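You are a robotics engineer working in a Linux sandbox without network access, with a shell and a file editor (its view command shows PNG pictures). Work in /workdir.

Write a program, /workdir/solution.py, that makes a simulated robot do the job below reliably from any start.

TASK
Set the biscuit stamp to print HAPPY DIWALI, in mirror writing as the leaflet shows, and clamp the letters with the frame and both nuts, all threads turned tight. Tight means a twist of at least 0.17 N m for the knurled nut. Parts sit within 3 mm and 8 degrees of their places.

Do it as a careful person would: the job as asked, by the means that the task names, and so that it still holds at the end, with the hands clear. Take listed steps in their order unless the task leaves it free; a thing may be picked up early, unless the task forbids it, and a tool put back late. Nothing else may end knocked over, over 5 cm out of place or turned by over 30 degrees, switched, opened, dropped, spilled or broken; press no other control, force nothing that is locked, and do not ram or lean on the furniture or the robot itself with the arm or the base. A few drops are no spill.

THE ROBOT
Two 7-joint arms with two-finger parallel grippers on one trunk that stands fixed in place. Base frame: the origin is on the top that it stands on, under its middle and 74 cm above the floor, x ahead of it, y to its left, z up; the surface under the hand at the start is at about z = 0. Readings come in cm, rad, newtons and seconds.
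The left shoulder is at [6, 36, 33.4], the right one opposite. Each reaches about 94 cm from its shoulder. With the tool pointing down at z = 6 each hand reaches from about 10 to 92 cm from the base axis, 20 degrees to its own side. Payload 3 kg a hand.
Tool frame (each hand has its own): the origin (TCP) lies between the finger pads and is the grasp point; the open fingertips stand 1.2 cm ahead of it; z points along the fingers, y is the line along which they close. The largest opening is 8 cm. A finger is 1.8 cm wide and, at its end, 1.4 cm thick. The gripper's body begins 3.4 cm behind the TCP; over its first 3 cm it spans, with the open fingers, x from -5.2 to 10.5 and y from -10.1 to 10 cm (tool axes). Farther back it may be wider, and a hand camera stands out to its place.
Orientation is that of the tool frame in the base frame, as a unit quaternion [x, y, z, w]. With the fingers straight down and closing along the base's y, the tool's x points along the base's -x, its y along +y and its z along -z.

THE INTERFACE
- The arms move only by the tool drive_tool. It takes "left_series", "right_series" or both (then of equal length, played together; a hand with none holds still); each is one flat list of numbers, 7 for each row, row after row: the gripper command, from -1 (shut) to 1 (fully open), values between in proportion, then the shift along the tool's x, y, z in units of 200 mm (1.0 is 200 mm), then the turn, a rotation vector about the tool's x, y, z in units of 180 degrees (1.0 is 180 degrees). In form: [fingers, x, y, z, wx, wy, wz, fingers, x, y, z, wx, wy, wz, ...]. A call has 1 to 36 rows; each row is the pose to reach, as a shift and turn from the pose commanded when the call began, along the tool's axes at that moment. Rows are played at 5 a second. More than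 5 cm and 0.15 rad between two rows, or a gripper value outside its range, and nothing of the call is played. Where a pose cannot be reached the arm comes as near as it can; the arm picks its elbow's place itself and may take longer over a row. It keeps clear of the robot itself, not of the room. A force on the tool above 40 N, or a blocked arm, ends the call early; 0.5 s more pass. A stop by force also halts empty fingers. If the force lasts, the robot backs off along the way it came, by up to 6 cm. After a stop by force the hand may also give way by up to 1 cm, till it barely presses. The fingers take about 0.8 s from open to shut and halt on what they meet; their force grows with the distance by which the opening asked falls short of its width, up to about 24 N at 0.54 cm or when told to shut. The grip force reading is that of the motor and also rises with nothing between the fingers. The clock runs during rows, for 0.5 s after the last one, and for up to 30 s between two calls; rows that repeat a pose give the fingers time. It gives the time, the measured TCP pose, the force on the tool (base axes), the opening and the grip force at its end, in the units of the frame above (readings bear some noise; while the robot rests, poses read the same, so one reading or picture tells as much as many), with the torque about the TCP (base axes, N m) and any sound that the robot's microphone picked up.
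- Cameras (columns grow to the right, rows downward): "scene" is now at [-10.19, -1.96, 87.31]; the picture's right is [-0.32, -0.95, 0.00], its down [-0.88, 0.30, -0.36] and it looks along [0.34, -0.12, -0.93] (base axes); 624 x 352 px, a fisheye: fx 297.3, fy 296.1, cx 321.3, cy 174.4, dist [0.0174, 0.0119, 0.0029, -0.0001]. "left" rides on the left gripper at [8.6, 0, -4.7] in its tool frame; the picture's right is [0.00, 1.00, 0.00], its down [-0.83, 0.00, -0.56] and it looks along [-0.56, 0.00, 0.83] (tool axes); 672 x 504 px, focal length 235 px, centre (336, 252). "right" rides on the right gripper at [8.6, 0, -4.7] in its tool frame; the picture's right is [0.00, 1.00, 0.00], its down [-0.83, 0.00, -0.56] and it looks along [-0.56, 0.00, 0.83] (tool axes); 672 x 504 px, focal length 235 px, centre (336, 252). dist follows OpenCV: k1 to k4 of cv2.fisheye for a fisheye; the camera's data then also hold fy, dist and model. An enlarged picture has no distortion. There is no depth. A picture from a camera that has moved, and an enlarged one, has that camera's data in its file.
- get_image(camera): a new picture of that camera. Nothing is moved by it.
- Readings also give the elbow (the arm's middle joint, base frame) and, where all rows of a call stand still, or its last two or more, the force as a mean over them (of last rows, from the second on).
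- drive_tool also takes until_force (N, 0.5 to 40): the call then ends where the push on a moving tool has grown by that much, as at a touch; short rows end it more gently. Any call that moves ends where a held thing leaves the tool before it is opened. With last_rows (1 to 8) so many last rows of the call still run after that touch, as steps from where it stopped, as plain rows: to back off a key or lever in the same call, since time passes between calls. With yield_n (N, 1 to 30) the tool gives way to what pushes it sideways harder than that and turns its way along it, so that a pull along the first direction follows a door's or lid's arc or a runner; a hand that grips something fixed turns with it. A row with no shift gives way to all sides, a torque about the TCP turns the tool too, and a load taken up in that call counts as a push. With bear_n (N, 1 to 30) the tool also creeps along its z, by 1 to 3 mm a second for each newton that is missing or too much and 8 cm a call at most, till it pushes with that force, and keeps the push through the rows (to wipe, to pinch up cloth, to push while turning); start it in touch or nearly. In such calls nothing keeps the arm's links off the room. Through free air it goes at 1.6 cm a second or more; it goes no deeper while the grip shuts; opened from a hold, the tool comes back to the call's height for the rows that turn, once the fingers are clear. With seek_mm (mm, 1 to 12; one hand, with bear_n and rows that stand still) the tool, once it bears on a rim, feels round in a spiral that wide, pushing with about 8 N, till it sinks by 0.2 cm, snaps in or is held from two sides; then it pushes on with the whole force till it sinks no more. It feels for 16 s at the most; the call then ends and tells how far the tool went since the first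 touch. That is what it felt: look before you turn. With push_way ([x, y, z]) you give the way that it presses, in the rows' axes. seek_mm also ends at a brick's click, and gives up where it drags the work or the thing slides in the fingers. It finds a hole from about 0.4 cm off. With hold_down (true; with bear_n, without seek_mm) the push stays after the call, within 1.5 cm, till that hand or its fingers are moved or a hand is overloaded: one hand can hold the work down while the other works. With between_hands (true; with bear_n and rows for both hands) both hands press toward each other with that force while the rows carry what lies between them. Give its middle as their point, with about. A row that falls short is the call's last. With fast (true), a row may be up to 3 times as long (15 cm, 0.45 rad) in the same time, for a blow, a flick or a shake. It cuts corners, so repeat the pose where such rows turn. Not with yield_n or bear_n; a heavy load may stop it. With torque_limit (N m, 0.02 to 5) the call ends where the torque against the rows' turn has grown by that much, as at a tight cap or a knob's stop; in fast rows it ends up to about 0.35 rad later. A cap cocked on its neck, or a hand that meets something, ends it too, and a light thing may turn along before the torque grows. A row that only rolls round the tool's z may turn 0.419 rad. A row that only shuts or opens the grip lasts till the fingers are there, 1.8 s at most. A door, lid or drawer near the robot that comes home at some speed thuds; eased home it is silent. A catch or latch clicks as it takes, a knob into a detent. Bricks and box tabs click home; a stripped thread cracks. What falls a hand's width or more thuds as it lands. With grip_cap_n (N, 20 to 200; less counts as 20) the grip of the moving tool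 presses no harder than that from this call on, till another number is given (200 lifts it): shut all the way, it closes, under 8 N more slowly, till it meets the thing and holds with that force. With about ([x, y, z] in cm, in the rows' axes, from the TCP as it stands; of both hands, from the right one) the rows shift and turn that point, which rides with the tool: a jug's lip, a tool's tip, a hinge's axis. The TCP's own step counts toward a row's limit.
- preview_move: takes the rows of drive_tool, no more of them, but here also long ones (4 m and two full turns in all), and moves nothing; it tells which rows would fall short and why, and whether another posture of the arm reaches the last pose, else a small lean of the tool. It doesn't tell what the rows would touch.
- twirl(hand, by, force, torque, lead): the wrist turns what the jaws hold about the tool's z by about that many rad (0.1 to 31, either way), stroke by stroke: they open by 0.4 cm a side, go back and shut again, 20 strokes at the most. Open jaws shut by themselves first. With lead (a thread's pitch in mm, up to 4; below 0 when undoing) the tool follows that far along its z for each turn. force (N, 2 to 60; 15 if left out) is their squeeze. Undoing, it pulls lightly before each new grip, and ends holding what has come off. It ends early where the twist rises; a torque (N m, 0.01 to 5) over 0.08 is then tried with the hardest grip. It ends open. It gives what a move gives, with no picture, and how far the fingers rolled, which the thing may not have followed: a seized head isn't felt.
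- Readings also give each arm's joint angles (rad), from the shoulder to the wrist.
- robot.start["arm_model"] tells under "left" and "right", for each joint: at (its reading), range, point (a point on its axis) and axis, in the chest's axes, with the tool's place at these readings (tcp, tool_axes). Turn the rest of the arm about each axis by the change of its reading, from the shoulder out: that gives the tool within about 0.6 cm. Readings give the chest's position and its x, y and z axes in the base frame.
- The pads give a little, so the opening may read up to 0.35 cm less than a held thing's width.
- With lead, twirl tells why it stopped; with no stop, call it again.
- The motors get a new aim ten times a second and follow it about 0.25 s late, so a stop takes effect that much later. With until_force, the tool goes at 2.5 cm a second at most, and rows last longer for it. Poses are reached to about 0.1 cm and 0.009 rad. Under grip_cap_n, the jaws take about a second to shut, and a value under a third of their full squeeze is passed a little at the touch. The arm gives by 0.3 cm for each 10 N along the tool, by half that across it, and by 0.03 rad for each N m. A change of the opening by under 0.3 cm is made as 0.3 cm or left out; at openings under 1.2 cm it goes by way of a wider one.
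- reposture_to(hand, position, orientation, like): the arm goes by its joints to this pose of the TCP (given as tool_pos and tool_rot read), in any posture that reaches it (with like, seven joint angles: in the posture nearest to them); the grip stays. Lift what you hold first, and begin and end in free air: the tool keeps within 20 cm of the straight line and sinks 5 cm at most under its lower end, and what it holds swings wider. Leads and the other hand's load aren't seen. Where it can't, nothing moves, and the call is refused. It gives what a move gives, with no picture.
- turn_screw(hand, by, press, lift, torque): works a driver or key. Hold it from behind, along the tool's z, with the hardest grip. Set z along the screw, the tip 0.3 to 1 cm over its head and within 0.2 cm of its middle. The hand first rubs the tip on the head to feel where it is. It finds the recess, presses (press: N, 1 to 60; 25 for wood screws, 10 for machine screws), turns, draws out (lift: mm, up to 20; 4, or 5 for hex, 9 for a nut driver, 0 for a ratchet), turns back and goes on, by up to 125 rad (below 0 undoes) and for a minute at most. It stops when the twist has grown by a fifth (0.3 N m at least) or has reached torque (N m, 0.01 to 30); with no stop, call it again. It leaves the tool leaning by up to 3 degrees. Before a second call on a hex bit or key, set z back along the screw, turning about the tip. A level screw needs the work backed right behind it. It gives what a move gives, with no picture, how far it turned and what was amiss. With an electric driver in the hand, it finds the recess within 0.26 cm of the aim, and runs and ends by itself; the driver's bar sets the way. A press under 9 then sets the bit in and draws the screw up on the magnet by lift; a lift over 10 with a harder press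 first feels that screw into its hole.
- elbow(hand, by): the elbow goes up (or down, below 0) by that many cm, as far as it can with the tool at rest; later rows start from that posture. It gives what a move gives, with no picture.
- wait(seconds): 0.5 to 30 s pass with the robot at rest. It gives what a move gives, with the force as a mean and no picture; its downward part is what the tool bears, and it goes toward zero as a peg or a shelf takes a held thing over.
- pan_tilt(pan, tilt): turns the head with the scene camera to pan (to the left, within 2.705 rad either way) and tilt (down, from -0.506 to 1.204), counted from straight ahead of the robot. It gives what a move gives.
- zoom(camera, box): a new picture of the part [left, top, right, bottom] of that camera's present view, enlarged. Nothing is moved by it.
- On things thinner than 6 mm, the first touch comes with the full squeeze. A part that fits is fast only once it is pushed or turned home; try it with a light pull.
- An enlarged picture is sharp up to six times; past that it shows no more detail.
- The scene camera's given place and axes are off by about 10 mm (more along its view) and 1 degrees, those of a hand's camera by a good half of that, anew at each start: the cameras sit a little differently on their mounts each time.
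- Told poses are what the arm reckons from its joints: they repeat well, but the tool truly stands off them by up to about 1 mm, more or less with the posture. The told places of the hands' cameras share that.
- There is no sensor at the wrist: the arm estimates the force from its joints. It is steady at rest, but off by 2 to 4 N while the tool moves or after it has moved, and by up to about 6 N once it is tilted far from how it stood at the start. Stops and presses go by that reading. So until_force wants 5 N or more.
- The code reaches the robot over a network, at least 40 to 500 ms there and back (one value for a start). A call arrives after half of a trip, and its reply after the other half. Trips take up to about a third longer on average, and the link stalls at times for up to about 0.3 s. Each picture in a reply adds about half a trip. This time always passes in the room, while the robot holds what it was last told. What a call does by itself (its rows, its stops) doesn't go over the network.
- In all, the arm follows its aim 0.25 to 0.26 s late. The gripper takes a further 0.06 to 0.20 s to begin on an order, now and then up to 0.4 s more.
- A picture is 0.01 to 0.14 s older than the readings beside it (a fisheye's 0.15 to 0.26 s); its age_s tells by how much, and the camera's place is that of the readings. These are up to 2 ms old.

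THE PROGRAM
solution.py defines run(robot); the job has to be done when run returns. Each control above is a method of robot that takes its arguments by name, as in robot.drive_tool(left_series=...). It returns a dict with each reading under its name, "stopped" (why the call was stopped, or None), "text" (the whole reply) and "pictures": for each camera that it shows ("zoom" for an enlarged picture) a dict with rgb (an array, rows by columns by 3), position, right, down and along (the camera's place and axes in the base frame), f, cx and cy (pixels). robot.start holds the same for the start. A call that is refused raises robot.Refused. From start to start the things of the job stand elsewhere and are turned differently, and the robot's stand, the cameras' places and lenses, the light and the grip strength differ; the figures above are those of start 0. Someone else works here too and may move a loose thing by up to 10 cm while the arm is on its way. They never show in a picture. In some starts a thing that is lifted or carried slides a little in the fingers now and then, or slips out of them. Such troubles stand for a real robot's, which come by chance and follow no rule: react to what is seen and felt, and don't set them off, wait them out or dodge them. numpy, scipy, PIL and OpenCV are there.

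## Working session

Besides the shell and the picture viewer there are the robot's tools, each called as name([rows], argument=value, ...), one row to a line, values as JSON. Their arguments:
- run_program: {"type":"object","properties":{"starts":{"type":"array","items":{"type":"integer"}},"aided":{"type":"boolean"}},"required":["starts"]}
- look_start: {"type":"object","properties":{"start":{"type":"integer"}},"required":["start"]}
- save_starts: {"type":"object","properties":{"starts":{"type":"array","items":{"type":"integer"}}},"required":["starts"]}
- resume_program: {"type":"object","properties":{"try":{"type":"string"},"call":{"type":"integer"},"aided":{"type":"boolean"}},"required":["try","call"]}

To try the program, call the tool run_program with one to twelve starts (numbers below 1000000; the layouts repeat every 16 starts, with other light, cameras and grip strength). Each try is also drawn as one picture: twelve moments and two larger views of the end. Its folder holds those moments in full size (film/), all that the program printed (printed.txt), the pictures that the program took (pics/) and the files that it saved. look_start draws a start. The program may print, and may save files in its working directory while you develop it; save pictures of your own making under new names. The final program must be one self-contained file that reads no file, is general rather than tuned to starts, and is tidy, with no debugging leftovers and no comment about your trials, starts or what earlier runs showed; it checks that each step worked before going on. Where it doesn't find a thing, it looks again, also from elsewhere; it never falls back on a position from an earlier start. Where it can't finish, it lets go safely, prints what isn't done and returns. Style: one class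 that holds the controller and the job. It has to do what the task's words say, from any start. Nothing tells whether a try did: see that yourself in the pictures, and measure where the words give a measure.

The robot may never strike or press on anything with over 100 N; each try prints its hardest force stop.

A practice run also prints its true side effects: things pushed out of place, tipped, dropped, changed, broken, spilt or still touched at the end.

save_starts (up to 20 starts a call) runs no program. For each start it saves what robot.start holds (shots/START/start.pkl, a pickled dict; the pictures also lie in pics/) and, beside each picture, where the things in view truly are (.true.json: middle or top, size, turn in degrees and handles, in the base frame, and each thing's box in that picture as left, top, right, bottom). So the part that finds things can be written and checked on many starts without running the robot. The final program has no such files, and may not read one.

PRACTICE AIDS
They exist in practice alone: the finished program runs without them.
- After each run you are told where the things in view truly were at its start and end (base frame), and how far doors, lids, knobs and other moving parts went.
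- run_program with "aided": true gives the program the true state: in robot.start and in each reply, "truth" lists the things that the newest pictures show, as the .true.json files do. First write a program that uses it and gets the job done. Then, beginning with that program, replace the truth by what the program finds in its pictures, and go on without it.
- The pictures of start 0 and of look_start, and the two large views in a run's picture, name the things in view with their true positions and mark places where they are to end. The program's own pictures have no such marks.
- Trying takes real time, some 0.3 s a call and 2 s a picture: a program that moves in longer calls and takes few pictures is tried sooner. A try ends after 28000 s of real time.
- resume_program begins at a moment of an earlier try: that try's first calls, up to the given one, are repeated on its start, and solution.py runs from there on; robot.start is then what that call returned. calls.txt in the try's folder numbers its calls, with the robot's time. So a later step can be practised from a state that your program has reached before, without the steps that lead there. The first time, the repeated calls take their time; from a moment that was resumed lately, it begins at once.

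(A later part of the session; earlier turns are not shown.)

```bash
cd /workdir; cut -c1-200 runs/021_start8/log.txt | sed 's/stopped in //; s/ hand): / /' | awk 'NR<9 || (NR>30 && NR<66) || NR>82' | cut -c1-170
```

```text
[440 668s] block [ 0.05  0.01 -0.01] -0.04 q0.97 err[0.06 0.02]0.1
[440 668s] seen nut [-0.01 -0.01 -0.02] 0.73
[445 676s] block [-0.14 -0.24  0.01] 0.01 q0.98 err[-0.08 -0.22]0.1
[445 676s] seen nut [-0.01  0.   -0.  ] 0.55
[449 684s] stroke (0, 0.2) 2.4 66 [ 0.01 -0.01 -0.02] [-2.2  1.1 -1.1] 0.04 
[452 688s] stroke (1, 0.2) 2.45 66 [ 0.04 -0.02 -0.04] [-2.1  1.1 -1.3] 0.08 
[455 694s] stroke (2, 0.2) 2.45 66 [ 0.05  0.01 -0.01] [-2.1  1.3 -1.1] 0.02 
[458 699s] stroke (3, 0.2) 2.42 66 [ 0.03 -0.05  0.01] [-2.2  1.2 -1.2] -0.08 
[527 818s] stroke (26, 0.2) 2.42 66 [-0.03  0.01 -0.  ] [-2.3  1.2 -1.2] 0.01 
[530 823s] stroke (27, 0.2) 2.4 66 [-0.02 -0.   -0.02] [-2.2  1.2 -1.2] -0.16 
[533 828s] stroke (28, 0.2) 2.38 66 [-0.02  0.02 -0.08] [-2.2  1.2 -1.3] -0.03 
[536 833s] stroke (29, 0.2) 2.38 66 [-0.   -0.02 -0.01] [-2.3  1.3 -1.2] 0.08 
[539 838s] stroke (30, 0.2) 2.4 66 [-0.    0.04 -0.08] [-2.2  1.2 -1.3] 0.07 
[542 843s] stroke (31, 0.2) 2.38 66 [ 0.06 -0.02  0.02] [-2.7  1.4 -1.2] 0.09 
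[545 848s] stroke (32, 0.2) 2.38 15 [0.04 0.01 0.02] [-2.4  0.6 -1.3] 0.16 row 3 (left the torque grew by the amount asked; the commanded pose is now the measured one
[548 852s] stroke (33, 0.2) 2.4 23 [ 0.04 -0.01  0.01] [-2.7  0.6 -1.4] -0.08 row 3 (left the torque grew by the amount asked; the commanded pose is now the measured one
[551 857s] stroke (34, 0.2) 2.42 66 [-0.01  0.02 -0.  ] [-3.6  1.8 -0.8] 0.06 
[554 861s] stroke (35, 0.2) 2.42 29 [0.01 0.06 0.02] [-1.8  1.9 -1.3] -0.02 row 4 (left the torque grew by the amount asked; the commanded pose is now the measured one
[557 866s] stroke (36, 0.2) 2.4 24 [ 0.09  0.01 -0.02] [-2.2  1.8 -1.4] 0.05 row 3 (left the torque grew by the amount asked; the commanded pose is now the measured one
[560 870s] stroke (37, 0.2) 2.4 27 [0.02 0.01 0.03] [-2.1  1.7 -1.3] -0.1 row 3 (left the torque grew by the amount asked; the commanded pose is now the measured one
[563 874s] stroke (38, 0.25) 2.38 22 [ 0.03 -0.02 -0.  ] [-2.6  2.  -1.2] 0.05 row 3 (left the torque grew by the amount asked; the commanded pose is now the measured one
[566 878s] stroke (39, 0.25) 2.4 27 [ 0.04 -0.   -0.02] [-2.4  1.2 -1.5] -0.01 row 3 (left the torque grew by the amount asked; the commanded pose is now the measured one
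[569 882s] stroke (40, 0.3) 2.4 27 [-0.    0.04 -0.02] [-2.2  1.2 -1.6] -0.15 row 3 (left the torque grew by the amount asked; the commanded pose is now the measured one
[572 887s] stroke (41, 0.3) 2.42 66 [ 0.14 -0.02  0.02] [-3.5  1.4 -1.2] 0.0 
[575 892s] stroke (42, 0.35) 2.42 66 [ 0.04 -0.   -0.  ] [-3.7  1.9 -0.9] 0.22 
[578 897s] stroke (43, 0.35) 2.38 54 [ 0.03 -0.02  0.03] [-2.7  1.6 -1.5] -0.03 row 4 (left the torque grew by the amount asked; the commanded pose is now the measured on
[581 903s] stroke (44, 0.4) 2.42 66 [ 0.03 -0.    0.05] [-3.4  1.9 -1.9] -0.02 
[584 908s] stroke (45, 0.4) 2.45 66 [0.05 0.03 0.01] [-3.   1.6 -1.5] 0.02 
[587 913s] stroke (46, 0.5) 2.42 66 [0.03 0.01 0.05] [-3.2  2.  -1.3] 0.09 
[590 918s] stroke (47, 0.5) 2.42 66 [0.06 0.03 0.03] [-3.1  2.1 -1.4] 0.25 
[595 925s] block [-0.17 -0.1   0.01] -1.12 q0.97 err[-0.05 -0.21]-0.0
[595 925s] seen nut [-0.02  0.   -0.62] 0.61
[598 929s] ===== parted cpu1 pics3
[607 948s] block [0.02 0.02 0.01] -0.00 q1.00 err[-0.04 -0.19]-0.0
[607 948s] seen nut [-0.02 -0.01 -0.59] 0.59
[612 957s] block [ 0.07  0.21 -0.01] 0.14 q0.70 err[0.04 0.02]0.1
[612 957s] seen nut [ 0.03 -0.03  0.03] 0.72
[616 965s] stroke (0, 0.2) 2.42 66 [ 0.01 -0.02 -0.  ] [-0.3  2.1  1.3] -0.06 
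[619 971s] stroke (1, 0.2) 2.4 29 [0.03 0.01 0.01] [-0.2  1.9  1.4] 0.05 row 4 (right the torque grew by the amount asked; the commanded pose is now the measured one
[622 978s] stroke (2, 0.2) 2.4 66 [-0.01 -0.   -0.03] [-0.4  2.1  1.4] -0.05 
[625 984s] stroke (3, 0.2) 2.4 22 [ 0.01 -0.03 -0.02] [-0.2  1.9  1.4] -0.01 row 4 (right the torque grew by the amount asked; the commanded pose is now the measured one
[628 991s] stroke (4, 0.2) 2.4 66 [-0.02 -0.03 -0.04] [-0.3  2.2  1.7] -0.08 
[631 999s] stroke (5, 0.2) 2.4 66 [-0.01  0.02 -0.03] [-0.3  2.1  1.5] 0.02 
[685 1114s] stroke (23, 0.2) 2.42 66 [ 0.02 -0.03 -0.02] [-0.1  2.1  1.4] 0.0 
[688 1121s] stroke (24, 0.2) 2.42 66 [ 0.03 -0.   -0.01] [-0.4  2.4  1.6] 0.04 
[691 1127s] stroke (25, 0.2) 2.38 66 [ 0.01 -0.04 -0.03] [-0.3  2.5  1.5] -0.04 
[694 1134s] stroke (26, 0.2) 2.38 66 [ 0.01  0.01 -0.02] [-0.4  2.3  1.8] -0.04 
[697 1142s] stroke (27, 0.2) 2.4 66 [-0.   -0.04 -0.01] [-0.3  2.3  1.3] -0.04 
[700 1148s] stroke (28, 0.2) 2.42 66 [ 0.02 -0.04  0.01] [-0.1  2.3  1.6] -0.12 
[703 1153s] stroke (29, 0.2) 2.42 14 [ 0.04 -0.02 -0.  ] [-0.5  2.1  1.7] -0.01 row 3 (right the torque grew by the amount asked; the commanded pose is now the measured o
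[706 1158s] stroke (30, 0.2) 2.38 66 [ 0.02 -0.01 -0.02] [0.  2.3 1.5] -0.14 
[709 1165s] stroke (31, 0.2) 2.4 66 [-0.01  0.02 -0.  ] [-0.2  2.2  1.6] -0.17 
[712 1171s] stroke (32, 0.2) 2.42 66 [ 0.02 -0.02 -0.01] [-0.4  2.2  1.6] -0.06 
[715 1178s] stroke (33, 0.2) 2.42 66 [ 0.07 -0.01 -0.03] [0.1 2.2 1.8] 0.04 
[718 1185s] stroke (34, 0.2) 2.38 66 [ 0.03  0.04 -0.05] [-0.2  2.1  1.6] -0.13 
[721 1192s] stroke (35, 0.2) 2.38 61 [ 0.02  0.04 -0.03] [-0.3  2.2  1.7] -0.13 row 8 (right the torque grew by the amount asked; the commanded pose is now the measured o
[724 1197s] stroke (36, 0.2) 2.38 6 [-0.07  0.02 -0.  ] [-0.6  2.3  2.1] 0.11 row 3 (right the torque grew by the amount asked; the commanded pose is now the measured one
[727 1201s] stroke (37, 0.2) 2.38 4 [-0.04  0.03 -0.  ] [0.1 2.5 2.3] 0.01 row 2 (right the torque grew by the amount asked; the commanded pose is now the measured one
[730 1205s] stroke (38, 0.25) 2.38 4 [ 0.03  0.02 -0.04] [-0.8  2.2  2.8] -0.03 row 2 (right the torque grew by the amount asked; the commanded pose is now the measured o
[733 1210s] stroke (39, 0.25) 2.38 36 [-0.02 -0.05 -0.03] [0.6 1.7 2.1] -0.11 row 5 (right the torque grew by the amount asked; the commanded pose is now the measured one
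[736 1218s] stroke (40, 0.3) 2.38 65 [-0.07  0.05 -0.02] [1.2 0.8 2.4] 0.17 
[739 1224s] stroke (41, 0.3) 2.42 43 [-0.05  0.03  0.01] [-2.  -0.4  1.4] -0.01 row 7 (right the torque grew by the amount asked; the commanded pose is now the measured o
[742 1231s] stroke (42, 0.35) 2.38 66 [-0.13 -0.   -0.02] [-1.4  0.3  2. ] 0.14 
[745 1239s] stroke (43, 0.35) 2.26 66 [-0.04 -0.06  0.02] [-1.1  1.   2.3] -0.08 
[748 1245s] stroke (44, 0.4) 0.0 59 [-0.1  -0.48 -0.07] [1.1 2.  2.1] 0.03 row 8 (right the held thing left the tool; the commanded pose is now the measured one
[751 1252s] stroke (45, 0.4) 0.0 66 [-0.16 -0.43 -0.07] [ 0.7 14.9  1.6] -0.11 
[754 1259s] stroke (46, 0.5) 0.0 66 [-0.    0.03 -0.04] [-0.4  3.5  1.2] -0.08 
[757 1266s] stroke (47, 0.5) 0.0 66 [-0.    0.01 -0.07] [-0.6  1.9 -0.3] -0.01 
[762 1273s] block [-0.77  0.4  -0.01] -5.68 q0.22 err[ 1.26 -0.78]10.4
[762 1273s] !! Traceback (most recent call last):
  File "solution.py", line 1799, in run
    globals().get('job', Stamper.work)(c)
    ~~~~~~~~~~~~~~~~~~~~~~~~~~~~~~~~~~^^^
  File "solution.py", line 1827, in job
    self.seen_offset(self.locate_block(arm, carry(self.block, seat.place[:3, 3])), seat)
                     ~~~~~~~~~~~~~~~~~^^^^^^^^^^^^^^^^^^^^^^^^^^^^^^^^^^^^^^^^^^^
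  File "solution.py", line 1281, in locate_block
    raise RuntimeError("the block isn't where it was")
RuntimeError: the block isn't where it was

[762 1273s] END cpu2 pics6
```

```bash
cd /workdir; grep -l twirl runs/*/calls.txt; grep -n twirl dev/exp*.py | cut -c1-200; for r in 010 011 012 013 014; do echo "== $r"; wc -l runs/${r}_start0/printed.txt; done; grep -i -h 'twist\|rolled' runs/01[0-4]_start0/printed.txt | cut -c1-330 | head -12
```

```text
runs/009_start0/calls.txt
runs/010_start0/calls.txt
runs/011_start0/calls.txt
runs/012_start0/calls.txt
runs/013_start0/calls.txt
runs/014_start0/calls.txt
dev/exp1.py:50:        c.last=robot.twirl(hand=h,by=6.28,lead=1.0,torque=0.3); print(c.last['text'])
dev/exp2.py:20:        c.last=robot.twirl(hand=h,by=6.28 if k<2 else 31,lead=1.0,torque=0.3); brief(c.last)
== 010
14 runs/010_start0/printed.txt
== 011
57 runs/011_start0/printed.txt
== 012
33 runs/012_start0/printed.txt
== 013
37 runs/013_start0/printed.txt
== 014
34 runs/014_start0/printed.txt
    75.4 [38.02, -8.92, 4.77] F [-1.3, 4.2, 1.2] M [-0.29, -0.19, 0.21] w 3.82 | None | ['fingers rolled: 6.283\nstrokes: 3'] [([38.3, -1.8, 1.9], -92.0), ([38.0, -9.0, 3.8], -152.0)]
    103.9 [37.97, -8.95, 4.68] F [-2.5, 3.7, 1.8] M [-0.5, -0.38, 0.1] w 3.82 | None | ['fingers rolled: 6.283\nstrokes: 3'] [([38.4, -1.7, 1.9], -93.0), ([44.1, -29.2, 0.9], -140.0), ([38.0, -8.9, 3.7], -152.0)]
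    166.4 [37.83, -8.98, 4.56] F [-2.0, 2.2, 1.3] M [-0.26, -0.36, 0.03] w 3.85 | None | ['fingers rolled: 16.057\nstrokes: 6'] [([38.6, -1.9, 1.9], -96.0), ([44.1, -29.2, 0.9], -140.0), ([37.8, -9.0, 3.5], 8.0)]
```

```bash
cd /workdir; tail -32 runs/013_start0/printed.txt | cut -c1-200; echo ======; tail -22 runs/014_start0/printed.txt | cut -c1-200
```

```text
left -> [39.66  6.04  5.  ] at [39.7   6.14  5.05] rot err 0.0129 F [-1.2, 4.6, 3.9] w 4.61 stop None pics [] t 207.6
, tilt: [-0.002, 1.002]
left -> [39.66  6.04  3.  ] at [39.69  6.11  4.95] rot err 0.0128 F [-1.5, 3.1, 1.4] w 4.61 stop stopped in row 1 (left hand): the force on the tool changed by as much as was asked (hand on the other 
 208.4 [37.79, -9.14, 4.14] yaw 133.8 F [-2.4, 0.3, 0.7] Mz -0.03 w 3.06 LF [-1.5, 3.1, 1.4] | stopped in row 1 (left hand): the force on the tool changed by as much [([38.7, -1.8], -97.0), (3.4, 19.0
left -> [39.69  6.11  4.55] at [39.73  6.06  4.66] rot err 0.0062 F [-1.7, 4.3, 3.3] w 4.61 stop None pics [] t 209.4
 209.4 [37.76, -9.19, 4.05] yaw 133.7 F [-2.1, -0.5, -1.7] Mz 0.06 w 3.06 LF [-1.7, 4.3, 3.3] |  [([38.7, -1.8], -97.0), (3.4, 19.0)]
p 211.5 [37.76, -9.21, 4.09] yaw 133.5 F [-2.0, -0.8, 0.9] Mz 0.18 w 2.41 LF [-1.5, 4.5, 3.2] |  [([38.5, -2.0], -97.0), (3.4, 18.0)]
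0 213.0 [37.81, -9.18, 4.07] yaw 63.8 F [-1.2, 2.4, 1.2] Mz 0.18 w 2.41 LF [-2.5, 1.8, 1.6] |  [([38.7, -1.9], -97.0), (3.4, -52.0)]
b 214.7 [37.8, -9.21, 4.08] yaw 133.8 F [-0.8, 0.9, 0.8] Mz 0.02 w 3.02 LF [-4.0, 4.5, 2.1] |  [([38.7, -1.9], -97.0), (3.4, -52.0)]
p 215.7 [37.81, -9.22, 4.08] yaw 133.3 F [-2.1, 1.1, 1.2] Mz 0.12 w 2.41 LF [-3.0, 4.6, 1.6] |  [([38.6, -2.0], -97.0), (3.4, -52.0)]
1 217.1 [37.77, -9.2, 4.06] yaw 63.8 F [-1.3, 3.1, 1.0] Mz 0.2 w 2.41 LF [-1.8, 2.4, 0.4] |  [([38.7, -2.0], -97.0), (3.3, -122.0)]
b 218.8 [37.83, -9.24, 4.14] yaw 133.8 F [-0.4, 1.8, -0.5] Mz -0.15 w 3.02 LF [-2.0, 4.3, 1.3] |  [([38.7, -2.0], -97.0), (3.3, -122.0)]
p 219.9 [37.83, -9.22, 4.1] yaw 133.6 F [0.5, 2.0, 0.3] Mz 0.04 w 2.38 LF [-2.5, 4.5, 1.0] |  [([38.7, -2.0], -97.0), (3.3, -122.0)]
2 221.3 [37.81, -9.15, 4.11] yaw 63.9 F [-1.3, 4.1, 0.1] Mz 0.28 w 2.38 LF [-1.6, 2.4, 0.0] |  [([43.5, -4.6], -142.0), (3.3, 169.0)]
b 222.9 [37.79, -9.27, 4.11] yaw 133.8 F [-1.6, 1.5, 1.7] Mz 0.0 w 3.06 LF [-2.2, 5.8, 0.4] |  [([43.5, -4.6], -141.0), (3.3, 169.0)]
p 224.0 [37.78, -9.22, 4.11] yaw 133.6 F [-0.1, 1.5, 1.4] Mz -0.07 w 2.41 LF [-2.8, 4.8, 1.4] |  [([43.4, -4.7], -141.0), (3.3, 169.0)]
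3 225.1 [37.72, -9.12, 4.13] yaw 118.5 F [-0.7, 3.5, 0.3] Mz 0.16 w 2.38 LF [-2.3, 2.6, 0.3] | stopped in row 3 (right hand): the torque grew by the amount asked; th [([43.7, -5.0], -147.0), (3.3, 164
wait 226.7 [37.75, -9.15, 4.13] yaw 118.4 F [-1.4, 3.8, 0.9] Mz 0.19 w 2.38 LF [-2.3, 2.7, 0.3] |  [([43.7, -5.1], -147.0), (3.3, 164.0)]
more 229.1 [37.76, -9.17, 4.13] yaw 115.3 F [-0.2, 2.4, 0.7] Mz 0.21 w 2.38 LF [-2.3, 2.7, 0.3] |  [([43.9, -5.4], -151.0), (3.3, 160.0)]
more 231.6 [37.77, -9.17, 4.13] yaw 111.4 F [0.2, 2.3, 0.6] Mz 0.22 w 2.38 LF [-2.3, 2.4, 0.1] |  [([44.1, -5.8], -154.0), (3.3, 157.0)]
more 234.0 [37.74, -9.15, 4.13] yaw 108.6 F [-1.5, 4.4, 0.6] Mz 0.23 w 2.38 LF [-2.1, 2.8, 0.3] |  [([44.3, -6.2], -157.0), (3.3, 154.0)]
more 236.5 [37.75, -9.16, 4.13] yaw 104.6 F [-0.8, 3.5, 2.2] Mz 0.1 w 2.38 LF [-1.9, 2.6, 0.2] |  [([44.5, -6.6], -161.0), (3.3, 150.0)]
more 238.9 [37.73, -9.16, 4.13] yaw 101.4 F [-0.9, 3.6, 2.1] Mz 0.31 w 2.38 LF [-2.1, 2.7, 0.2] |  [([44.6, -7.0], -164.0), (3.3, 147.0)]
more 241.4 [37.74, -9.14, 4.13] yaw 98.0 F [-0.7, 4.4, 2.1] Mz 0.17 w 2.38 LF [-2.2, 2.7, 0.3] |  [([44.7, -7.4], -168.0), (3.3, 143.0)]
more 243.8 [37.75, -9.14, 4.13] yaw 94.5 F [-2.5, 3.7, 2.5] Mz 0.21 w 2.38 LF [-2.2, 3.0, 0.3] |  [([44.8, -7.8], -171.0), (3.3, 140.0)]
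more 246.3 [37.74, -9.12, 4.13] yaw 91.1 F [-1.8, 3.8, 3.1] Mz 0.27 w 2.38 LF [-2.2, 2.7, 0.2] |  [([44.9, -8.2], -175.0), (3.3, 136.0)]
more 248.8 [37.75, -9.14, 4.13] yaw 87.6 F [-1.6, 2.8, 1.2] Mz 0.13 w 2.38 LF [-2.2, 2.8, 0.3] |  [([44.9, -8.7], -178.0), (3.3, 133.0)]
more 251.2 [37.76, -9.17, 4.11] yaw 84.2 F [-2.9, 2.3, 1.7] Mz 0.14 w 2.38 LF [-2.1, 2.5, 0.1] |  [([44.9, -9.2], 178.0), (3.3, 129.0)]
more 253.7 [37.74, -9.13, 4.12] yaw 81.2 F [-3.2, 4.4, 1.7] Mz 0.23 w 2.38 LF [-2.2, 2.7, 0.3] |  [([44.9, -9.2], 178.0), (3.3, 126.0)]
more 256.1 [37.78, -9.1, 4.12] yaw 77.7 F [-2.3, 3.4, 1.3] Mz 0.29 w 2.38 LF [-2.1, 2.6, 0.3] |  [([45.0, -9.2], 177.0), (3.3, 123.0)]
open 258.8 [37.76, -9.2, 4.1] yaw 77.1 F [-2.4, 2.5, 1.6] Mz 0.21 w 3.06 LF [-2.1, 2.7, 0.2] |  [([45.0, -9.2], 177.0), (3.3, 123.0)]
dict_keys(['stopped', 'text', 'time_s', 'left_tool_pos', 'left_tool_rot', 'left_force', 'left_mean force', 'left_torque', 'left_gripper_width', 'left_gripper_force', 'left_joint angles', 'left_elbow',
======
0 214.3 [37.77, -9.02, 4.23] yaw 64.2 F [-2.2, 2.4, 1.2] Mz 0.2 w 2.41 LF [-1.8, 0.3, 11.7] |  [([38.7, -1.8], -97.0), (3.3, -52.0)]
b 215.9 [37.79, -8.99, 4.25] yaw 134.8 F [-3.0, 3.5, 0.8] Mz 0.25 w 3.02 LF [-2.3, 0.3, 11.8] |  [([38.7, -1.8], -97.0), (3.3, -52.0)]
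p 216.9 [37.8, -8.98, 4.25] yaw 134.4 F [-1.9, 4.6, 0.7] Mz 0.21 w 2.41 LF [-1.6, -0.2, 11.8] |  [([38.6, -1.8], -97.0), (3.3, -53.0)]
1 218.4 [37.8, -9.0, 4.23] yaw 63.8 F [-2.2, 4.0, 1.7] Mz 0.06 w 2.41 LF [-1.2, -1.2, 11.2] |  [([38.7, -1.8], -97.0), (3.3, -123.0)]
b 219.8 [37.79, -9.04, 4.25] yaw 134.6 F [-1.3, 1.4, 2.6] Mz 0.21 w 2.99 LF [-1.5, -0.5, 11.8] |  [([38.7, -1.8], -97.0), (3.3, -123.0)]
p 221.1 [37.82, -9.0, 4.25] yaw 134.4 F [-0.8, 2.1, 1.5] Mz 0.16 w 2.38 LF [-1.6, -0.8, 12.0] |  [([38.7, -1.8], -97.0), (3.3, -123.0)]
2 222.3 [37.8, -9.06, 4.24] yaw 98.6 F [-2.5, 1.5, 1.4] Mz 0.16 w 2.38 LF [-1.1, 1.3, 3.3] | stopped in row 4 (right hand): the torque grew by the amount asked; th [([38.2, -1.7], -94.0), (3.3, -156.0
wait 224.0 [37.8, -9.05, 4.24] yaw 98.8 F [-2.7, 0.6, 1.1] Mz 0.09 w 2.38 LF [-0.5, 0.6, 1.2] |  [([38.2, -1.7], -94.0), (3.3, -155.0)]
more 226.4 [37.78, -9.02, 4.24] yaw 95.4 F [-2.1, 2.7, 1.1] Mz 0.28 w 2.38 LF [-0.1, 0.1, 1.4] |  [([38.5, -1.7], -96.0), (3.3, -158.0)]
more 228.9 [37.74, -9.02, 4.24] yaw 91.8 F [-2.9, 3.4, 2.2] Mz 0.22 w 2.38 LF [-0.3, 0.2, 1.2] |  [([38.9, -1.8], -99.0), (3.3, -161.0)]
more 231.3 [37.8, -9.04, 4.24] yaw 88.4 F [-1.3, 1.4, 2.1] Mz 0.2 w 2.38 LF [-0.4, 0.3, 1.5] |  [([39.3, -1.9], -102.0), (3.3, -165.0)]
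more 233.8 [37.77, -9.03, 4.24] yaw 85.4 F [-1.6, 3.4, 0.8] Mz 0.4 w 2.38 LF [-0.3, 0.5, 1.4] |  [([39.6, -1.9], -105.0), (3.3, -167.0)]
more 236.2 [37.72, -9.01, 4.24] yaw 82.1 F [-3.8, 2.1, 2.8] Mz 0.44 w 2.38 LF [2.0, 0.4, 1.9] |  [([39.7, -1.9], -106.0), (3.3, -168.0)]
more 238.7 [37.74, -9.03, 4.24] yaw 78.6 F [-4.8, 3.2, 2.1] Mz 0.28 w 2.41 LF [1.9, 0.5, 1.5] |  [([39.7, -1.9], -106.0), (3.3, -168.0)]
more 241.2 [37.75, -9.06, 4.24] yaw 74.7 F [-3.1, 4.4, 2.2] Mz 0.31 w 2.41 LF [1.5, 0.5, 1.6] |  [([39.7, -1.9], -106.0), (3.3, -168.0)]
more 243.6 [37.78, -9.05, 4.23] yaw 71.2 F [-1.6, 3.6, 2.5] Mz 0.22 w 2.41 LF [1.2, 0.2, 1.3] |  [([39.7, -2.0], -105.0), (3.3, -168.0)]
more 246.1 [37.76, -9.04, 4.23] yaw 67.8 F [-0.7, 4.1, 2.7] Mz 0.21 w 2.41 LF [0.2, 0.3, 1.6] |  [([39.7, -2.0], -105.0), (3.3, -168.0)]
more 248.5 [37.82, -9.04, 4.23] yaw 64.5 F [-0.5, 3.3, 3.1] Mz 0.2 w 2.41 LF [0.5, 0.0, 1.5] |  [([39.8, -2.0], -105.0), (3.3, -167.0)]
more 251.0 [37.81, -9.05, 4.23] yaw 60.9 F [-1.7, 1.8, 2.2] Mz 0.18 w 2.38 LF [0.4, 0.2, 1.3] |  [([39.8, -2.0], -105.0), (3.3, -167.0)]
more 253.4 [37.78, -9.01, 4.23] yaw 57.8 F [-1.7, 3.6, 1.7] Mz 0.35 w 2.38 LF [0.4, 0.0, 1.4] |  [([39.7, -2.0], -105.0), (3.3, -168.0)]
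open 256.6 [37.78, -9.01, 4.22] yaw 57.2 F [-0.7, 2.4, 1.8] Mz 0.23 w 3.06 LF [0.0, 0.0, 1.5] |  [([39.7, -2.0], -105.0), (3.3, -167.0)]
dict_keys(['stopped', 'text', 'time_s', 'left_tool_pos', 'left_tool_rot', 'left_force', 'left_mean force', 'left_torque', 'left_gripper_width', 'left_gripper_force', 'left_joint angles', 'left_elbow',
```

```bash
cd /workdir; ls dev dev/src; wc -l dev/src/*.py; cat dev/src/a_geometry.py dev/src/b_robot.py
```

```text
dev:
base.py
build.py
cal0.py
dims.py
ed.py
exp1.py
exp2.py
exp3.py
exp4.py
exp5.py
exp6.py
exp7.py
fake.py
hook.py
kin.py
lib.py
mont.py
ortho.py
resume.py
src
vis.py

dev/src:
a_geometry.py
b_robot.py
c_parts.py
d_vision.py
e_motion.py
f_perceive.py
g_job.py
  139 dev/src/a_geometry.py
  138 dev/src/b_robot.py
  181 dev/src/c_parts.py
  280 dev/src/d_vision.py
  263 dev/src/e_motion.py
  312 dev/src/f_perceive.py
  380 dev/src/g_job.py
 1693 total
"""Sets a biscuit stamp to print HAPPY DIWALI and clamps it with its frame and two nuts.

Lengths are in cm, angles in rad. A pose is a 4 x 4 matrix. A part is a convex prism,
given by its lower and its upper ring of corners.
"""
from functools import partial
from itertools import product
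from types import SimpleNamespace as Record

import cv2
import numpy as np
from scipy.spatial.transform import Rotation

DEG = np.pi / 180
HANDS = ("left", "right")


def note(*what):
    pass


# ---------------------------------------------------------------- geometry

def pose(at=(0, 0, 0), turn=(0, 0, 0)):
    out = np.eye(4)
    out[:3, :3] = cv2.Rodrigues(np.asarray(turn, float))[0]
    out[:3, 3] = at
    return out


def level(x, y, z=0.0, yaw=0.0):
    return pose((x, y, z), (0, 0, yaw))


def inverse(place):
    out = np.eye(4)
    out[:3, :3] = place[:3, :3].T
    out[:3, 3] = -place[:3, :3].T @ place[:3, 3]
    return out


def carry(place, points):
    return np.asarray(points, float) @ place[:3, :3].T + place[:3, 3]


def raised(place, height):
    return pose((0, 0, height)) @ place


def yaw_of(place):
    return np.arctan2(place[1, 0], place[0, 0])


def tilt_of(place):
    return np.arccos(np.clip(place[2, 2], -1, 1))


def turn_between(one, other):
    return Rotation.from_matrix(one[:3, :3].T @ other[:3, :3]).as_rotvec()


def apart(one, other):
    """Distance and angle between two poses."""
    return np.linalg.norm(one[:3, 3] - other[:3, 3]), np.linalg.norm(turn_between(one, other))


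def fingers_down(yaw, pitch=0.0):
    """A tool that points down with its camera toward yaw; a positive pitch lifts the camera."""
    return level(0, 0, 0, yaw) @ pose(turn=(np.pi, 0, 0)) @ pose(turn=(0, pitch, 0))


def prism(outline, low, high):
    return np.stack([np.c_[outline, np.full(len(outline), z)] for z in (low, high)])


def slab(half_x, half_y, low, high, x=0.0, y=0.0):
    corners = np.array([(-1, -1), (1, -1), (1, 1), (-1, 1)]) * (half_x, half_y) + (x, y)
    return prism(corners, low, high)


def disc(radius, low, high, x=0.0, y=0.0, sides=24):
    angles = np.arange(sides) * 2 * np.pi / sides
    return prism(np.c_[x + radius * np.cos(angles), y + radius * np.sin(angles)], low, high)


def skin(part, step):
    """Points spread over the faces of a four-sided part."""
    sides = part[0, 1] - part[0, 0], part[0, 3] - part[0, 0], part[1, 0] - part[0, 0]
    ticks = [np.linspace(0, 1, int(np.linalg.norm(side) / step) + 2) for side in sides]
    grid = np.array([p for p in product(*ticks) if min(p) == 0 or max(p) == 1])
    return part[0, 0] + grid @ np.array(sides)


def boxes(place, parts, rounding=0.0):
    """Obstacles, one row each: middle, axes, half sizes and the radius of the edges."""
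    low = np.array([part.min((0, 1)) for part in parts])
    high = np.array([part.max((0, 1)) for part in parts])
    return np.c_[carry(place, (low + high) / 2), np.tile(place[:3, :3].ravel(), (len(parts), 1)),
                 np.maximum((high - low) / 2 - rounding, 0), np.full(len(parts), rounding)]


def ball_boxes(balls):
    return np.c_[balls[:, :3], np.tile(np.eye(3).ravel(), (len(balls), 1)),
                 np.zeros((len(balls), 3)), balls[:, 3]]


def gap(balls, obstacles, enough=3.0):
    """Room between each set of balls (..., n, xyzr) and the obstacles, up to enough."""
    flat = balls.reshape(-1, 4)
    room = np.full(len(flat), float(enough))
    axes = obstacles[:, 3:12].reshape(-1, 3, 3)
    extent = np.einsum("nij,nj->ni", abs(axes), obstacles[:, 12:15]) + obstacles[:, 15:] + enough
    low, high = flat[:, :3] - flat[:, 3:], flat[:, :3] + flat[:, 3:]
    near = ((obstacles[:, :3] + extent > low.min(0)) & (obstacles[:, :3] - extent < high.max(0)))
    for k in np.flatnonzero(near.all(1)):
        beyond = abs((flat[:, :3] - obstacles[k, :3]) @ axes[k]) - obstacles[k, 12:15]
        outside = np.maximum(beyond, 0)
        distance = np.sqrt(np.einsum("ij,ij->i", outside, outside))
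        inside = distance == 0
        distance[inside] = beyond[inside].max(1)
        room = np.minimum(room, distance - obstacles[k, 15] - flat[:, 3])
    return room.reshape(balls.shape[:-1]).min(-1)


def with_radius(points, radius):
    return np.c_[points, np.full(len(points), radius)]


def carry_balls(place, balls):
    return np.c_[carry(place, balls[:, :3]), balls[:, 3]]



def cheapest(plans):
    return min(filter(None, plans), key=lambda plan: plan.cost, default=None)


def among(item, items):
    return any(item is other for other in items)

# ---------------------------------------------------------------- the robot's build

UPPER_ARM = np.array([8.25, 0, 31.6])
FOREARM = np.array([-8.25, 0, 38.4])
WRIST = np.array([-8.8, 0, 20.7])
FINGERTIP = 1.2
FINGER_HALF_WIDTH = 0.9
HAND_CAMERA = pose((8.6, 0, -4.7), (0, -34.1 * DEG, 0)) @ level(0, 0, 0, 90 * DEG)
HAND_PICTURE = np.array([672, 504])
HAND_FOCUS = 235

# Balls (x, y, z, radius) that cover the links: shoulder, upper arm, both halves of the
# forearm, wrist and flange.
LINK_BALLS = [np.array(balls, float) for balls in (
    [(0, -7, 0, 6.5), (0, 7, 0, 6.5), (0, 0, 0, 6.5), (0, -2.5, -7, 6.3), (0, 0, -14, 6)],
    [(0, 0, 8, 6.5), (0, 0, 14, 6), (0, 0, 20, 6), (3, 1.5, 26, 6.3), (8.25, -5.3, 31.6, 6.3),
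     (8.25, 5.3, 31.6, 6.3), (8.25, 0, 31.6, 6.3)],
    [(-5, -1.5, 5.5, 6.3), (-8.25, 0, 11, 6), (-8.25, 0, 16, 5.8)],
    [(0, 3.5, -19, 4.5), (0, 7, -14, 3.5), (0, 8.5, -9.5, 3.5), (0, 8.5, -5, 4), (0, 8, 0, 5.2),
     (0, 4, 0, 5.2)],
    [(0, 0, 0, 5.5), (-4.4, 0, 0, 5), (-8.8, 0, -3.5, 5), (-8.8, 0, 2, 4.8)],
    [(0, 0, -13, 4.7), (0, -6, -12.5, 3), (0, 6, -12.5, 3)])]
ARM_POST = [disc(7, -7, 19)]
ARM_FOOT = [slab(8, 9.5, -2, 3, x=-7.5), slab(6, 6.5, 0, 12, x=-8)]
MAST = [slab(2.2, 2.2, 0, 45, x=-1), slab(9, 5, 40, 95, x=-7), slab(8.5, 3, 9.3, 11.7, x=-1.5)]
MAST_FOOT = [slab(5, 5, -5, 10)]
HAND_BODY = [slab(2.2, 10.1, -5.5, -3.6), slab(3.2, 10.2, -10, -5.5),
             slab(4.25, 2.4, -7.5, -3.6, x=6.25), slab(1.1, 3, -8.5, -4.5, x=-4.1)]


def finger_parts(opening):
    parts = []
    for side in (1, -1):
        shank = slab(1.0, 0.7, -3.6, -0.9, y=side * (opening / 2 + 1.0))
        shank[0, :, 1] += side * 1.0
        parts += [slab(FINGER_HALF_WIDTH, 0.7, -0.9, FINGERTIP, y=side * (opening / 2 + 0.7)),
                  shank]
    return parts


BODY_BALLS = with_radius(np.vstack([skin(part, 1.8) for part in HAND_BODY]), 0.4)
FINGER_BALLS = with_radius(np.vstack([skin(part, step) for part, step in
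                                      zip(finger_parts(0)[:2], (0.4, 1.1))]), 0.0)


def hand_balls(opening):
    finger = FINGER_BALLS + (0, opening / 2, 0, 0)
    return np.vstack([finger, finger * (1, -1, 1, 1), BODY_BALLS])


def rough_hand_balls(opening):
    y = opening / 2
    return np.array([(0, k * 3.5, -6.8, 3.7) for k in range(-2, 3)] + [
        (5.5, 0, -5.5, 2.8), (8.4, 0, -5.5, 3.0), (-3.5, 0, -6.5, 2.5), (0, y + 0.7, 0.1, 1.4),
        (0, -y - 0.7, 0.1, 1.4), (0, y + 1.5, -2.3, 1.3), (0, -y - 1.5, -2.3, 1.3)])


def spin(axis, angles):
    """Rotation matrices about y (axis 1) or z (axis 2)."""
    i, j = (axis + 1) % 3, (axis + 2) % 3
    out = np.zeros(np.shape(angles) + (3, 3))
    out[..., axis, axis] = 1
    out[..., i, i] = out[..., j, j] = np.cos(angles)
    out[..., j, i] = np.sin(angles)
    out[..., i, j] = -out[..., j, i]
    return out


def link_frames(arm, joints):
    """Axes and origin of each link in LINK_BALLS, for rows of joint angles."""
    q = (np.atleast_2d(joints) * arm.signs).T
    turret = spin(2, q[0])
    upper = turret @ spin(1, q[1]) @ spin(2, q[2])
    fore = upper @ spin(1, q[3])
    roll = fore @ spin(2, q[4])
    bend = roll @ spin(1, q[5])
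    shoulder = np.tile(arm.shoulder, (q.shape[1], 1))
    elbow = shoulder + upper @ UPPER_ARM
    wrist = elbow + fore @ FOREARM
    return [(turret, shoulder), (upper, shoulder), (fore, elbow), (roll, wrist), (bend, wrist),
            (bend @ spin(2, q[6]), wrist + bend @ WRIST)]


def riding(frame, balls):
    axes, origin = frame
    points = balls[:, :3] @ axes.transpose(0, 2, 1) + origin[:, None]
    return np.concatenate([points, np.broadcast_to(balls[:, 3:], points.shape[:2] + (1,))], 2)


def arm_balls(arm, frames, links=range(6)):
    return np.concatenate([riding(frames[k], LINK_BALLS[k] * (1, arm.signs[0], 1, 1))
                           for k in links], 1)


def solve_arm(arm, tool):
    """Joint angles that put the tool there, for a sweep of the last joint."""
    q7 = np.arange(*arm.limits[6], 0.04) * arm.signs[6]
    bend = tool[:3, :3] @ spin(2, -q7)
    span = np.einsum("nji,nj->ni", bend, tool[:3, 3] - bend @ WRIST - arm.shoulder)
    upper, fore = np.linalg.norm(UPPER_ARM), np.linalg.norm(FOREARM)
    straight = np.arctan2(UPPER_ARM[0], UPPER_ARM[2]) - np.arctan2(FOREARM[0], FOREARM[2])
    with np.errstate(invalid="ignore"):
        q4 = straight + np.arccos(((span ** 2).sum(1) - upper ** 2 - fore ** 2) / (2 * upper * fore))
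        along = (spin(1, -q4) @ UPPER_ARM + FOREARM)
        swing = np.arccos(along[:, 2] / np.hypot(span[:, 0], span[:, 2]))
    found = []
    for side in (1, -1):
        q6 = np.arctan2(-span[:, 0], span[:, 2]) + side * swing
        seen = np.einsum("nij,nj->ni", spin(1, q6), span) * np.sign(along[:, :1])
        q5 = np.arctan2(-seen[:, 1], seen[:, 0])
        m = bend @ spin(1, -q6) @ spin(2, -q5) @ spin(1, -q4)
        for s in (1, -1):
            found.append(np.c_[np.arctan2(s * m[:, 1, 2], s * m[:, 0, 2]),
                               s * np.arccos(np.clip(m[:, 2, 2], -1, 1)),
                               np.arctan2(s * m[:, 2, 1], -s * m[:, 2, 0]), q4, q5, q6, q7])
    joints = np.vstack(found) * arm.signs
    joints = joints[np.isfinite(joints).all(1)]
    joints = (joints - arm.limits[:, 0]) % (2 * np.pi) + arm.limits[:, 0]
    return joints[limit_room(arm, joints) > 0.03]


def limit_room(arm, joints):
    return np.minimum(joints - arm.limits[:, 0], arm.limits[:, 1] - joints).min(-1)


def tool_of(arm, joints):
    axes, origin = link_frames(arm, joints)[-1]
    out = pose(origin[0])
    out[:3, :3] = axes[0]
    return out


def awkwardness(arm, joints):
    """Low for a posture with the elbow up and every joint well inside its range."""
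    tight = np.maximum(0.35 - limit_room(arm, joints), 0)
    return 0.25 * (joints[..., 2] ** 2 + joints[..., 4] ** 2) + 25 * tight ** 2
```

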